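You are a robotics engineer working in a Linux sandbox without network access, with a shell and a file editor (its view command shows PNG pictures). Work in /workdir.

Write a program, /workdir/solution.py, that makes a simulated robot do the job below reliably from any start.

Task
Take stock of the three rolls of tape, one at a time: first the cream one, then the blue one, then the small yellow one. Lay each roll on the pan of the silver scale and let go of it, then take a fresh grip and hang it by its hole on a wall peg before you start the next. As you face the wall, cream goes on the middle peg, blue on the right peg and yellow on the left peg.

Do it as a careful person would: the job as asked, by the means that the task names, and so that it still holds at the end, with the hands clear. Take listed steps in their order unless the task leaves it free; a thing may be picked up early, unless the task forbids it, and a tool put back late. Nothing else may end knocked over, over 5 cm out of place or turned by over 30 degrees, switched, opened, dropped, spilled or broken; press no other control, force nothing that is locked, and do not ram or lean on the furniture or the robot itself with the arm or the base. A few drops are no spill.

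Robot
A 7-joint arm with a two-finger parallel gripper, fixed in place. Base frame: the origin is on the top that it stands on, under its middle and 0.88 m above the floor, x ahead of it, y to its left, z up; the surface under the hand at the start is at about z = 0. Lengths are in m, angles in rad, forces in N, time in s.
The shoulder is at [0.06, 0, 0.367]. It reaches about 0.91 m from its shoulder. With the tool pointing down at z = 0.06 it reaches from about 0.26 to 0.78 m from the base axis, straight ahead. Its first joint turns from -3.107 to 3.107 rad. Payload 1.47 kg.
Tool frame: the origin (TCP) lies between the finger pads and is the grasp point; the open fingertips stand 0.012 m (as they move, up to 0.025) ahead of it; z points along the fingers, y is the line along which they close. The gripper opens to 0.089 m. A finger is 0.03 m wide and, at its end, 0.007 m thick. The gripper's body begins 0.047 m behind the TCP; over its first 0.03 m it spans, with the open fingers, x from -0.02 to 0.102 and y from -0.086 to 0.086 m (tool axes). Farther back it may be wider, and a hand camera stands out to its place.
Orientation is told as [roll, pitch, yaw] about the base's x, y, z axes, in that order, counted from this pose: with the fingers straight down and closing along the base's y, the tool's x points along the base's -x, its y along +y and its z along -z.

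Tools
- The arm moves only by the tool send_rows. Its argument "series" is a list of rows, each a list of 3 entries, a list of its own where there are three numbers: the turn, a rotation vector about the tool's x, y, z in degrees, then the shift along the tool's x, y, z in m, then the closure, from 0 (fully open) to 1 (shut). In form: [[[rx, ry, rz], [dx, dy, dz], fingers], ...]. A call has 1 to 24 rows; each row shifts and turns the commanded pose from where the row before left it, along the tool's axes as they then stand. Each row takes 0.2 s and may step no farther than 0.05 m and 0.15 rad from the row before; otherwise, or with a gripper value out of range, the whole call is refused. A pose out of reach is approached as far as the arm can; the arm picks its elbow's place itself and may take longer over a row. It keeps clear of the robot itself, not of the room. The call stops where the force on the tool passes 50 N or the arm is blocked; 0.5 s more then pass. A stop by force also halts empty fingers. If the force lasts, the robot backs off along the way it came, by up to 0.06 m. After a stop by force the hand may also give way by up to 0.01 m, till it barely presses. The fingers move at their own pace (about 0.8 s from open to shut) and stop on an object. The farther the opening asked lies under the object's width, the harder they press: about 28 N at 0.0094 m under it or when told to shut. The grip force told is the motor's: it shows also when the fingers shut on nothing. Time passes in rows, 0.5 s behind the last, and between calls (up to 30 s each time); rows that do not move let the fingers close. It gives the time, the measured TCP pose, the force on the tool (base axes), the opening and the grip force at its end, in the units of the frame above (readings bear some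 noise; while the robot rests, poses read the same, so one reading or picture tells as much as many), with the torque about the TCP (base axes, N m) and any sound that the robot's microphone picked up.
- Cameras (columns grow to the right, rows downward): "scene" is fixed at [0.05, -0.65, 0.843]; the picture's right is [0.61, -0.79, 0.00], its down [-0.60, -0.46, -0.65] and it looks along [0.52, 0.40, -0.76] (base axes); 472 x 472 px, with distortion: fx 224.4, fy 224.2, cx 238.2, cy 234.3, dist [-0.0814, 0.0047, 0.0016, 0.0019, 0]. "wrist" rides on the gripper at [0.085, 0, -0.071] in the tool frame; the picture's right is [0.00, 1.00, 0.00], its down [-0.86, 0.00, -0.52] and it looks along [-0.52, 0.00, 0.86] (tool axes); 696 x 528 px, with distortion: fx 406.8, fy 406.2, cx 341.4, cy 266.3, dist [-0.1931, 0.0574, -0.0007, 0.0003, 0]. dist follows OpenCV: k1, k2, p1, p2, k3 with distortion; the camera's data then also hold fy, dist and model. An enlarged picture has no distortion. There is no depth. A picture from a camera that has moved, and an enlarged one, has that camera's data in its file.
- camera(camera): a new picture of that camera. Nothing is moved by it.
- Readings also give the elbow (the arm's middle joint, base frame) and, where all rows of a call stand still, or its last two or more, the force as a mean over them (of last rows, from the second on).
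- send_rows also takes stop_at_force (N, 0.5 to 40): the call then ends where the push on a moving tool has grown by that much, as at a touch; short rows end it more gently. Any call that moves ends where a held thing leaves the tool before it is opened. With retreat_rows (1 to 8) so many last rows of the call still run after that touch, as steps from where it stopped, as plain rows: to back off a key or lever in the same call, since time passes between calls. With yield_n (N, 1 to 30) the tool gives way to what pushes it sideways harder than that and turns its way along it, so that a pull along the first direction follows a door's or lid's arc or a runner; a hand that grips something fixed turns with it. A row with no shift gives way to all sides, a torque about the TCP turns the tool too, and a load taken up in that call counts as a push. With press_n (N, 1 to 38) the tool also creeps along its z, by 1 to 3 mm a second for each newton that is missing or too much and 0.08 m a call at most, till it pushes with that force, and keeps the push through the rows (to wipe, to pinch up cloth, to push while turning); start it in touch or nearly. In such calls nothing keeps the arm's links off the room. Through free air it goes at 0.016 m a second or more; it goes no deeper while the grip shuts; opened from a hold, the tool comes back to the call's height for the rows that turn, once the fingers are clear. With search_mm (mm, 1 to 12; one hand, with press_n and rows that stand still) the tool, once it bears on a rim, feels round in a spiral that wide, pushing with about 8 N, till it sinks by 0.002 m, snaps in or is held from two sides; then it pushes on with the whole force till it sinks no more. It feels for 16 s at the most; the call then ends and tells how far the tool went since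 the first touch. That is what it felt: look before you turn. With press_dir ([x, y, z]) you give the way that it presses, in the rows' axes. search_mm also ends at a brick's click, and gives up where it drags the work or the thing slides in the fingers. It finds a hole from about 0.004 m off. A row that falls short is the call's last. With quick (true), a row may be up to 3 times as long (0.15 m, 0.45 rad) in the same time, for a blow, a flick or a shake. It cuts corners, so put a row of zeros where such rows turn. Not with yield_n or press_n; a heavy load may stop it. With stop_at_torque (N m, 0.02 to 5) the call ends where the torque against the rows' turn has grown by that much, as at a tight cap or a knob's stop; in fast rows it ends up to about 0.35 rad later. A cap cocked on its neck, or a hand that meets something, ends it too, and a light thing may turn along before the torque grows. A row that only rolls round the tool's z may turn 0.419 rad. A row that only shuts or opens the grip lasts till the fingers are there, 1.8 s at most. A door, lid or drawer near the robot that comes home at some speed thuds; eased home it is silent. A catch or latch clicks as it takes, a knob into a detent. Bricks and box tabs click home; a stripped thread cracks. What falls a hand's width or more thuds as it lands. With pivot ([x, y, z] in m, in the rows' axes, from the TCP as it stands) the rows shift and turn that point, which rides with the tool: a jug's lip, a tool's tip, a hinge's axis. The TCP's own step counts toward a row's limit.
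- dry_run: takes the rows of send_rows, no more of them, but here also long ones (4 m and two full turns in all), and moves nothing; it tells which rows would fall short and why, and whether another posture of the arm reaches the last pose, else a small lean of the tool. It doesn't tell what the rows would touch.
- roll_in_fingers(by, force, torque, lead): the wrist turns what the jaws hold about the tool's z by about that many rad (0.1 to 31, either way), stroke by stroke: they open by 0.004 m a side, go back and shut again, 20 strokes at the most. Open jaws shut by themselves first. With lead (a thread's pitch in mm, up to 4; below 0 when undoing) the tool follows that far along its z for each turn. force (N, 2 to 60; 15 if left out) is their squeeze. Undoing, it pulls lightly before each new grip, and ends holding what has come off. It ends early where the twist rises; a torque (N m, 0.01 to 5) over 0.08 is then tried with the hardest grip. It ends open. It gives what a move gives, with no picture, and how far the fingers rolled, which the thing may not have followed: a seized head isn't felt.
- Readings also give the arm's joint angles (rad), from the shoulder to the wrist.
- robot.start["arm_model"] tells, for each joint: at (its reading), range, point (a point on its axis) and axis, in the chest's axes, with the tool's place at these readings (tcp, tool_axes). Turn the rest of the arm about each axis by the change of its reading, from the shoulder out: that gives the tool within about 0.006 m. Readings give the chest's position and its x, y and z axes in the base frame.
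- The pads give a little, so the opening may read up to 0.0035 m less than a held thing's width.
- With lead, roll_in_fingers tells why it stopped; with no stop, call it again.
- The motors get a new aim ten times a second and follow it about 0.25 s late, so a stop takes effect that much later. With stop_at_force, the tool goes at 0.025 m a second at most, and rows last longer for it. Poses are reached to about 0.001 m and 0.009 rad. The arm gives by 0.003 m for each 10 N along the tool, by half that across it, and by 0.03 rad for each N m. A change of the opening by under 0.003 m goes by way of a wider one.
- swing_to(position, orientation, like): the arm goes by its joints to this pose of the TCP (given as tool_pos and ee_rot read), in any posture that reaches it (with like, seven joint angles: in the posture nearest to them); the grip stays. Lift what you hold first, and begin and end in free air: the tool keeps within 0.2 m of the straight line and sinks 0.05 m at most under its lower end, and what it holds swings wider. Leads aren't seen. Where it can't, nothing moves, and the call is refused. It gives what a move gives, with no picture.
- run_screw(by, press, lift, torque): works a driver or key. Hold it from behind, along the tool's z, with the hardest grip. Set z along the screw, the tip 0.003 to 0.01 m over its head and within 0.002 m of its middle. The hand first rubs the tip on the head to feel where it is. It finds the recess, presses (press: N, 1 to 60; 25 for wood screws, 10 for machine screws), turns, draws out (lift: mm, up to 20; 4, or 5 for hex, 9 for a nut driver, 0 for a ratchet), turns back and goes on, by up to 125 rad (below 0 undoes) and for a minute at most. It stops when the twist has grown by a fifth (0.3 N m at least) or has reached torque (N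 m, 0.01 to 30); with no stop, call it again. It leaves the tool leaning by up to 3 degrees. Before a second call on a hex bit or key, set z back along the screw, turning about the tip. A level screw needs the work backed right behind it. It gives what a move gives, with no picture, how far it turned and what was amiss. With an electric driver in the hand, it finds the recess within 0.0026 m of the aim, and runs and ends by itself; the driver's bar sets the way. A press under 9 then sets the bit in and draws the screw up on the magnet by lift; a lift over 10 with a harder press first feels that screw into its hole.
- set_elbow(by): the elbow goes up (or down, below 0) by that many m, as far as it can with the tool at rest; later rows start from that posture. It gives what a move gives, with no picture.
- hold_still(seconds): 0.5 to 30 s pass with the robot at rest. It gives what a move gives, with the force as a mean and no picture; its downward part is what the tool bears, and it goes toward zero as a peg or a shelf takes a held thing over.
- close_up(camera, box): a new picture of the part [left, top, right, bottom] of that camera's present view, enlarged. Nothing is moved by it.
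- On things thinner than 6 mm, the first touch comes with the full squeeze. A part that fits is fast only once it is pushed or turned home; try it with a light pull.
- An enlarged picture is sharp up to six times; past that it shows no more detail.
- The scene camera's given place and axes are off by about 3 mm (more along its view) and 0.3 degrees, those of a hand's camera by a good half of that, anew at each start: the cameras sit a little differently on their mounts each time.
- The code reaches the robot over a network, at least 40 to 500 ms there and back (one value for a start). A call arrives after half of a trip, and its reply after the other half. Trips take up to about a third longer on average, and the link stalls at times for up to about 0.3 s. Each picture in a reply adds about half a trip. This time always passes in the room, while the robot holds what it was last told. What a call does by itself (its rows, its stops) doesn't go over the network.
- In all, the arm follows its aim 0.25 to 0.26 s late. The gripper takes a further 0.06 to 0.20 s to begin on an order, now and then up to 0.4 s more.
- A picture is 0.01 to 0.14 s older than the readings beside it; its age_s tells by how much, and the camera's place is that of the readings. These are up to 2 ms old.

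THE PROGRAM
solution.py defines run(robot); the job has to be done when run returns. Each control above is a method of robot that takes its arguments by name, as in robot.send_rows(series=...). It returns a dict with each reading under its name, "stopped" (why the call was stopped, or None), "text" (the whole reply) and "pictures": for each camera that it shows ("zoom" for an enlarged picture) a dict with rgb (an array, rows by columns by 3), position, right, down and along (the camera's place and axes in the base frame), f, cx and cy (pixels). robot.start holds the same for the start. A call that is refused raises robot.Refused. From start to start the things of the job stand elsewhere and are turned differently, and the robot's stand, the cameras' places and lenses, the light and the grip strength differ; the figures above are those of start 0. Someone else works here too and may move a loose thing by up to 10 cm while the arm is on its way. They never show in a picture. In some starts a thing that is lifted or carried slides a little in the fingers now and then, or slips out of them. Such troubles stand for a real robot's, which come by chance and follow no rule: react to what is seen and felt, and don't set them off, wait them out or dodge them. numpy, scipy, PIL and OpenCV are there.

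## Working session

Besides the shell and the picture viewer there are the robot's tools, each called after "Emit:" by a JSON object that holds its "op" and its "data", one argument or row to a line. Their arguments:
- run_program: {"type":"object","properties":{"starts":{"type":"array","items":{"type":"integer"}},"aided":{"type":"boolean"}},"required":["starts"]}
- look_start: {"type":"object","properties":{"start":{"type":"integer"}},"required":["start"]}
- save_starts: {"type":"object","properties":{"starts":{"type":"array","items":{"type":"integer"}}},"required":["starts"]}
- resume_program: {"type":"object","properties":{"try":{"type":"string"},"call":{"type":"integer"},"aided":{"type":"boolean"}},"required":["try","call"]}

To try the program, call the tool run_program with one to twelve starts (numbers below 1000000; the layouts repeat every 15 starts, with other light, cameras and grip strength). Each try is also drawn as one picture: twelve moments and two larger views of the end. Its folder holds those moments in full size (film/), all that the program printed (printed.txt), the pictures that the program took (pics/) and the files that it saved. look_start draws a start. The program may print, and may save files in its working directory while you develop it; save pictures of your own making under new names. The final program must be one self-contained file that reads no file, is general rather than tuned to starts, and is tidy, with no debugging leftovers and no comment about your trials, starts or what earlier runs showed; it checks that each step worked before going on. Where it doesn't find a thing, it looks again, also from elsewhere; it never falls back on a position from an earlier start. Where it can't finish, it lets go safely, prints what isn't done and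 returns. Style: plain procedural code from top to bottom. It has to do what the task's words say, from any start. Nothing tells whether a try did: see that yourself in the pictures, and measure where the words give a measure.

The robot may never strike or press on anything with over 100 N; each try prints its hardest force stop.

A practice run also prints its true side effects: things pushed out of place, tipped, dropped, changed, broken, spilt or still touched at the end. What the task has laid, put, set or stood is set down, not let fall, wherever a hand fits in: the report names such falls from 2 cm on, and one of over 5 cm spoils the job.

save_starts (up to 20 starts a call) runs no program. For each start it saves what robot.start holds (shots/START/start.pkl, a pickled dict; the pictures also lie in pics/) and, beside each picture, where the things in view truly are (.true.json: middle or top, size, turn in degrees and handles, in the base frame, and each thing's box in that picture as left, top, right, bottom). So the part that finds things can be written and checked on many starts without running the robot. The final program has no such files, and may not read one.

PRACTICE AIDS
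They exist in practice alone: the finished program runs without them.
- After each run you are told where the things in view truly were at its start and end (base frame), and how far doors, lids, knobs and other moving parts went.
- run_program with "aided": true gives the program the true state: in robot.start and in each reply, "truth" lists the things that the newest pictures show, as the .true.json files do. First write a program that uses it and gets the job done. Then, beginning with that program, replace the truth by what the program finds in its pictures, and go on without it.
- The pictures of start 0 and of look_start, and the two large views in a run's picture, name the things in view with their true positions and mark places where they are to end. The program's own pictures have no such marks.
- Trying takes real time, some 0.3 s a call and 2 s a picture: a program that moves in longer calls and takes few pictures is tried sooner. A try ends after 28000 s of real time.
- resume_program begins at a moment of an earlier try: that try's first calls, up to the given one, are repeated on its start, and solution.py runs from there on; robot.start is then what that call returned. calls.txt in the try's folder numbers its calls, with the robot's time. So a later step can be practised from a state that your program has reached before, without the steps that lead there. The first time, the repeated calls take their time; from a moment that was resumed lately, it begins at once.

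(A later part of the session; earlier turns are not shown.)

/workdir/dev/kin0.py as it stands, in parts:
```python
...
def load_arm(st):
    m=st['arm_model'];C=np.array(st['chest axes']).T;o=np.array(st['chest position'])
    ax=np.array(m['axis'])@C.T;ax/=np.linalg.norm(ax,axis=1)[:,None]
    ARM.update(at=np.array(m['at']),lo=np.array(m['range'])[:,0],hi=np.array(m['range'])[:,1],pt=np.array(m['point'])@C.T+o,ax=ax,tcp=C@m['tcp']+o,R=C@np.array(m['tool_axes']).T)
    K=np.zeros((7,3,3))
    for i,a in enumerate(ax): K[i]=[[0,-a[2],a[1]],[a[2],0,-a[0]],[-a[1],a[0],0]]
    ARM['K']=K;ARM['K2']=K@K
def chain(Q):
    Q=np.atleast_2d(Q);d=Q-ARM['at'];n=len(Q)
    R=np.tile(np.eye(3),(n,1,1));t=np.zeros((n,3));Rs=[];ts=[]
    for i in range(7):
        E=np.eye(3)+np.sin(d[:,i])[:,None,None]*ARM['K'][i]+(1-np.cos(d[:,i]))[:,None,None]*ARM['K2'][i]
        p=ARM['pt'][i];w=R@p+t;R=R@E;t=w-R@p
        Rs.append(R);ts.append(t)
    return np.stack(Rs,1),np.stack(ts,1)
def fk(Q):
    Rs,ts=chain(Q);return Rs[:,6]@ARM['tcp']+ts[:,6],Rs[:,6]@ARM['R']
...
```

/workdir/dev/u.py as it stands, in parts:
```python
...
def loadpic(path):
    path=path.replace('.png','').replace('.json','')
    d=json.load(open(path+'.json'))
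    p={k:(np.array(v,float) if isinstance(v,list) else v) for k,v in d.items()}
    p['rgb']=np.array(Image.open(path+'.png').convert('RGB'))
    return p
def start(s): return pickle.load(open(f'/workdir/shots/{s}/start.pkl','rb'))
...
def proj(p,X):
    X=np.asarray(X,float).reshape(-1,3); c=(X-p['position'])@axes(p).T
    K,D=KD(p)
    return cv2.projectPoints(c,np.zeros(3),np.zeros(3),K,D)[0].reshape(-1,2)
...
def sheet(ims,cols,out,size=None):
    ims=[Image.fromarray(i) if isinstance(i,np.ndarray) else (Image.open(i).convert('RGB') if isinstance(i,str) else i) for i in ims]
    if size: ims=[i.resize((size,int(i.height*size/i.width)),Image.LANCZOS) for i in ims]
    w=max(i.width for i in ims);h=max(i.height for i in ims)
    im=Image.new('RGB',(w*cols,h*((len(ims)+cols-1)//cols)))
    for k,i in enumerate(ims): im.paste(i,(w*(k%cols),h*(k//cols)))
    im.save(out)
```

View /tmp/a.png

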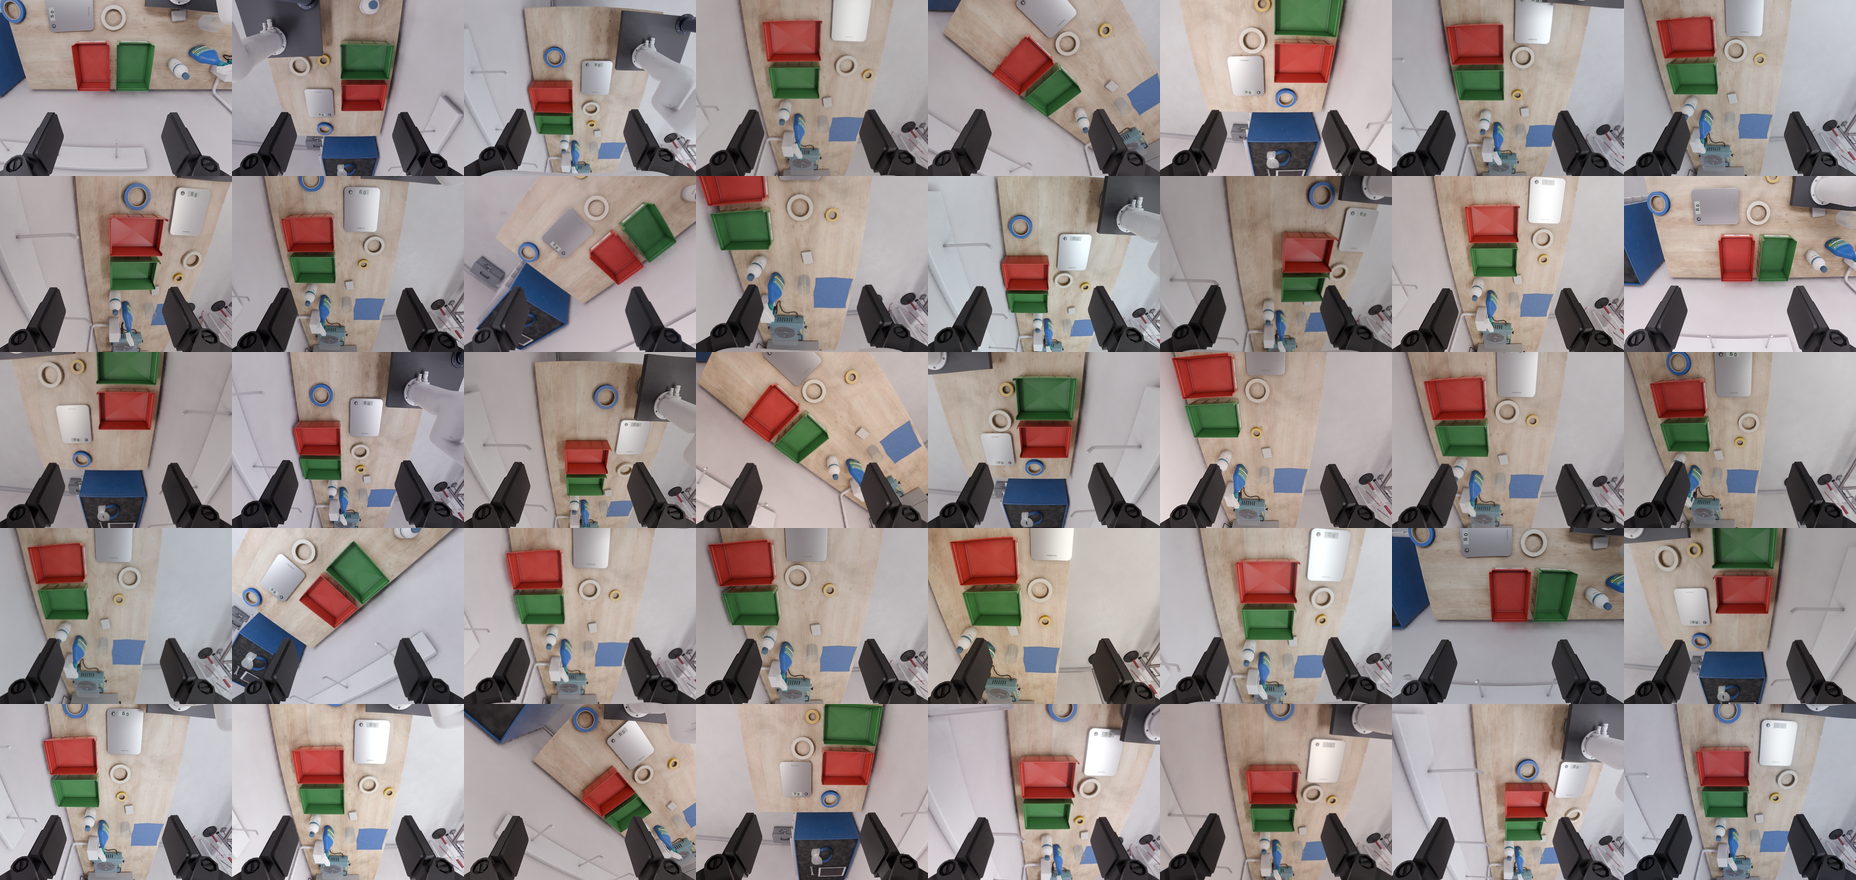

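View /tmp/b.png

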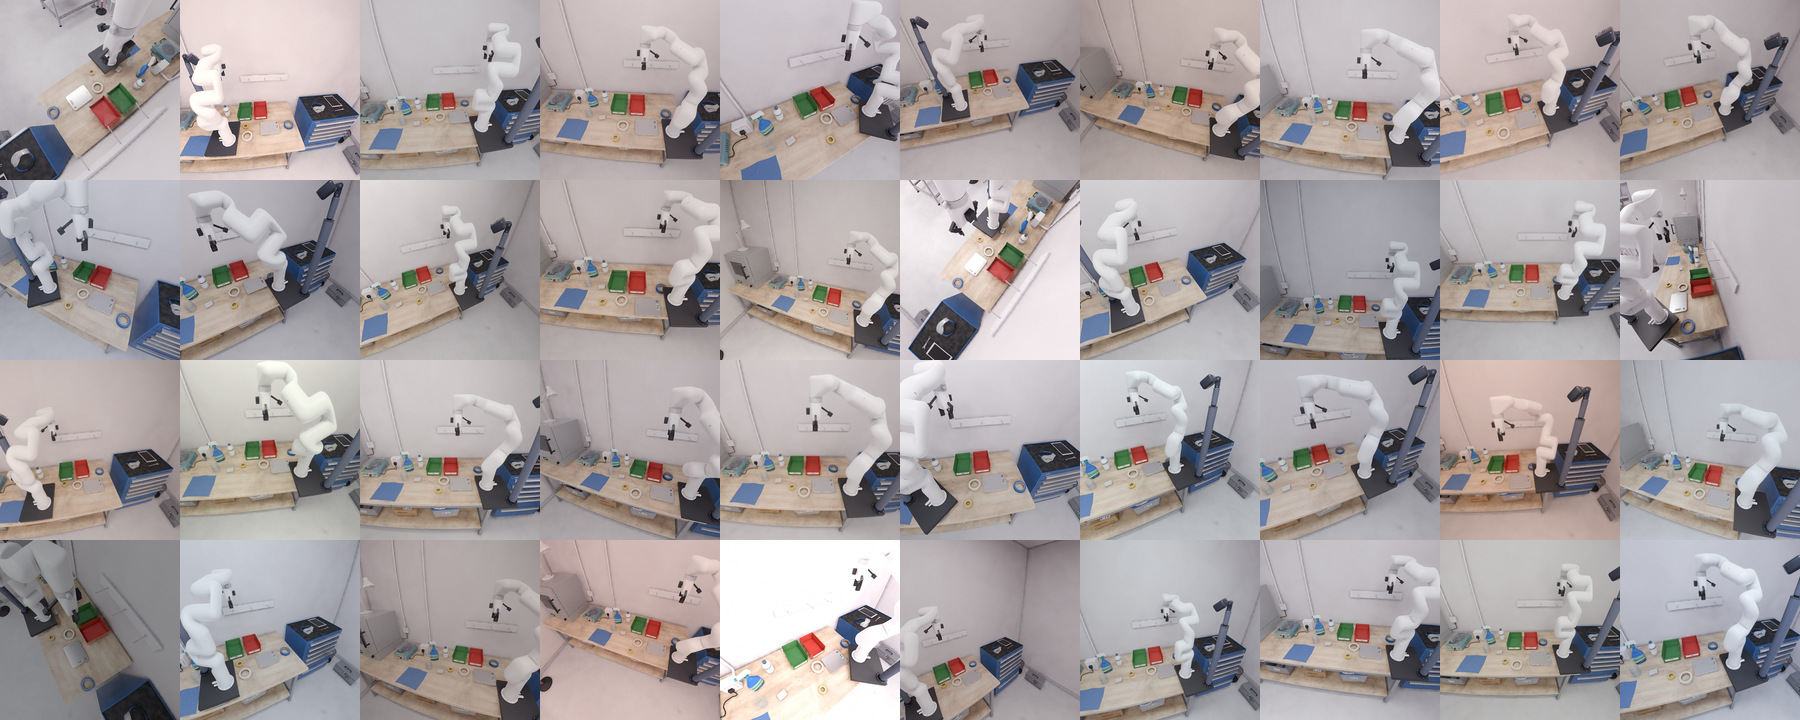

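```bash
cd /workdir/dev; cat > t1.py <<'EOF'
from u import *
ims=[]
pics=[start(s)['pictures']['wrist'] for s in range(0,55,2)]+[loadpic(f) for f in sorted(glob.glob('../runs/004_start2/pics/*wrist.png'))[1:5]]
for p in pics:
    L=np.log(cv2.GaussianBlur(p['rgb'].astype(np.float32),(0,0),1.5)+4)
    a=L[...,0]-L[...,2]; b=L[...,1]-(L[...,0]+L[...,2])/2
    m=L.mean(2)>np.log(70)
    H=np.histogram2d(b[m],a[m],bins=[100,200],range=[[-.25,.25],[-.3,.7]])[0]
    im=cv2.applyColorMap(np.clip(np.log1p(H)*28,0,255).astype(np.uint8),cv2.COLORMAP_JET)[...,::-1].copy()
    for x in range(0,200,20): im[:4,x]=255
    im[:,60]=255;im[50]=255;im[-1]=0
    ims.append(im)
sheet(ims,6,'/tmp/a.png')
EOF
python3 t1.py; python3 -c "import matplotlib, skimage" 
```

```text
Traceback (most recent call last):
  File "<string>", line 1, in <module>
    import matplotlib, skimage
ModuleNotFoundError: No module named 'matplotlib'
```

View /tmp/a.png

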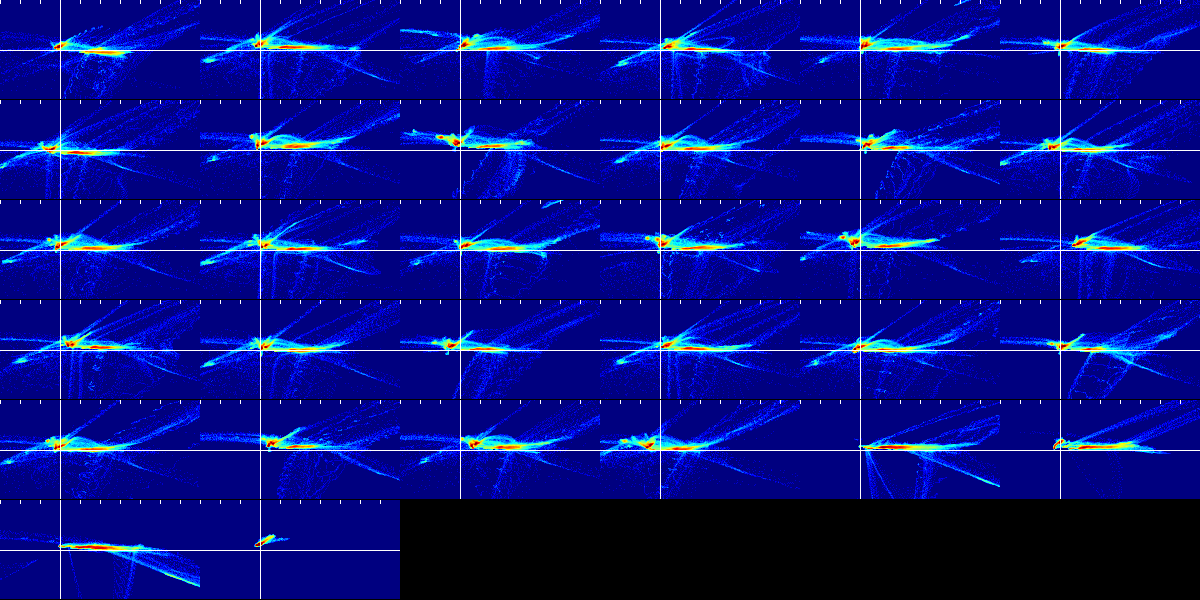

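```bash
cd /workdir/dev; cat > t2.py <<'EOF'
from u import *
from kin0 import *
def tip(w): return np.sqrt(0.055**2-(w/2-0.009)**2)-0.030
def hand(w):
    h=w/2;t=tip(w);S=[]
    for s in(-1,1):
        S+=[(x,s*(h+.0035),t-z,.005) for x in(-.011,0,.011) for z in(.004,.014,.024,.034)]
        S+=[(x,s*(h+.011),t-.044,.011) for x in(-.008,.008)]
        S+=[(x,s*(h+.026),t-.061,.012) for x in(-.006,.006)]
        S+=[(0,s*(.041+.72*h),t-.081,.014),(0,s*.034,-.066,.022),(0,s*.012,-.066,.022),(0,s*.026,-.095,.031),(0,s*.018,-.125,.038),(-.045,s*.012,-.09,.018),(-.045,s*.012,-.115,.018)]
    S+=[(0,0,-.165,.043),(0,.045,-.165,.014),(.085,0,-.075,.021),(.06,0,-.1,.014)]
    return np.array(S)
A=[(0,.06,0,.15,.065),(0,.06,0,.23,.06),(0,.06,0,.30,.065),(1,.06,.04,.367,.06),(1,.06,-.04,.367,.06),(1,.06,.03,.45,.065),(1,.06,0,.53,.055),(2,.08,0.02,.6,.06),(2,.1126,.04,.66,.055),(3,.1126,-.04,.66,.055),(3,.06,-.03,.72,.06),(3,.035,0,.79,.05),(4,.035,0,.86,.05),(4,.035,-.045,.93,.045),(4,.035,-.06,1.0,.045),(5,.035,0,1.0,.045),(5,-.041,0,1.0,.05),(5,-.041,0,1.05,.045)]
def sph(q,w):
    R0,t0=chain(np.zeros(7));Rs,ts=chain(q);out=[]
    for i,x,y,z,r in A:
        p=R0[0,i].T@(np.array([x,y,z])-t0[0,i]);out.append([*(Rs[0,i]@p+ts[0,i]),r])
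    P,R=fk(q);H=hand(w);H[:,:3]=H[:,:3]@R[0].T+P[0]
    return np.r_[out,H]
def draw(p,q,w,k=1):
    im=cv2.resize(p['rgb'],None,fx=k,fy=k);S=sph(q,w);uv=proj(p,S[:,:3]);d=(S[:,:3]-p['position'])@p['along']
    for (u,v),r,z in zip(uv,S[:,3],d): cv2.circle(im,(int(u*k),int(v*k)),int(r/z*p['f']*k),(255,0,0),1)
    return im
load_arm(start(2))
D='../runs/004_start2/pics/'
ims=[draw(loadpic(D+'002_zoom'),[-1.038, -0.564, 0.963, 1.929, 0.452, 1.56, 2.979],.089),draw(loadpic(D+'005_zoom'),[-1.108, 1.079, 2.183, 1.869, -0.88, 1.923, -0.522],.089),draw(loadpic(D+'011_zoom'),[-1.115, 1.068, 2.178, 1.869, -0.874, 1.915, -0.529],.036)]
for s in [1,3,5,8,10,13]:
    st=start(s);load_arm(st);ims.append(draw(st['pictures']['scene'],st['joint angles'],.089))
sheet(ims,3,'/tmp/a.png')
EOF
python3 t2.py
```

```text
(no output)
```

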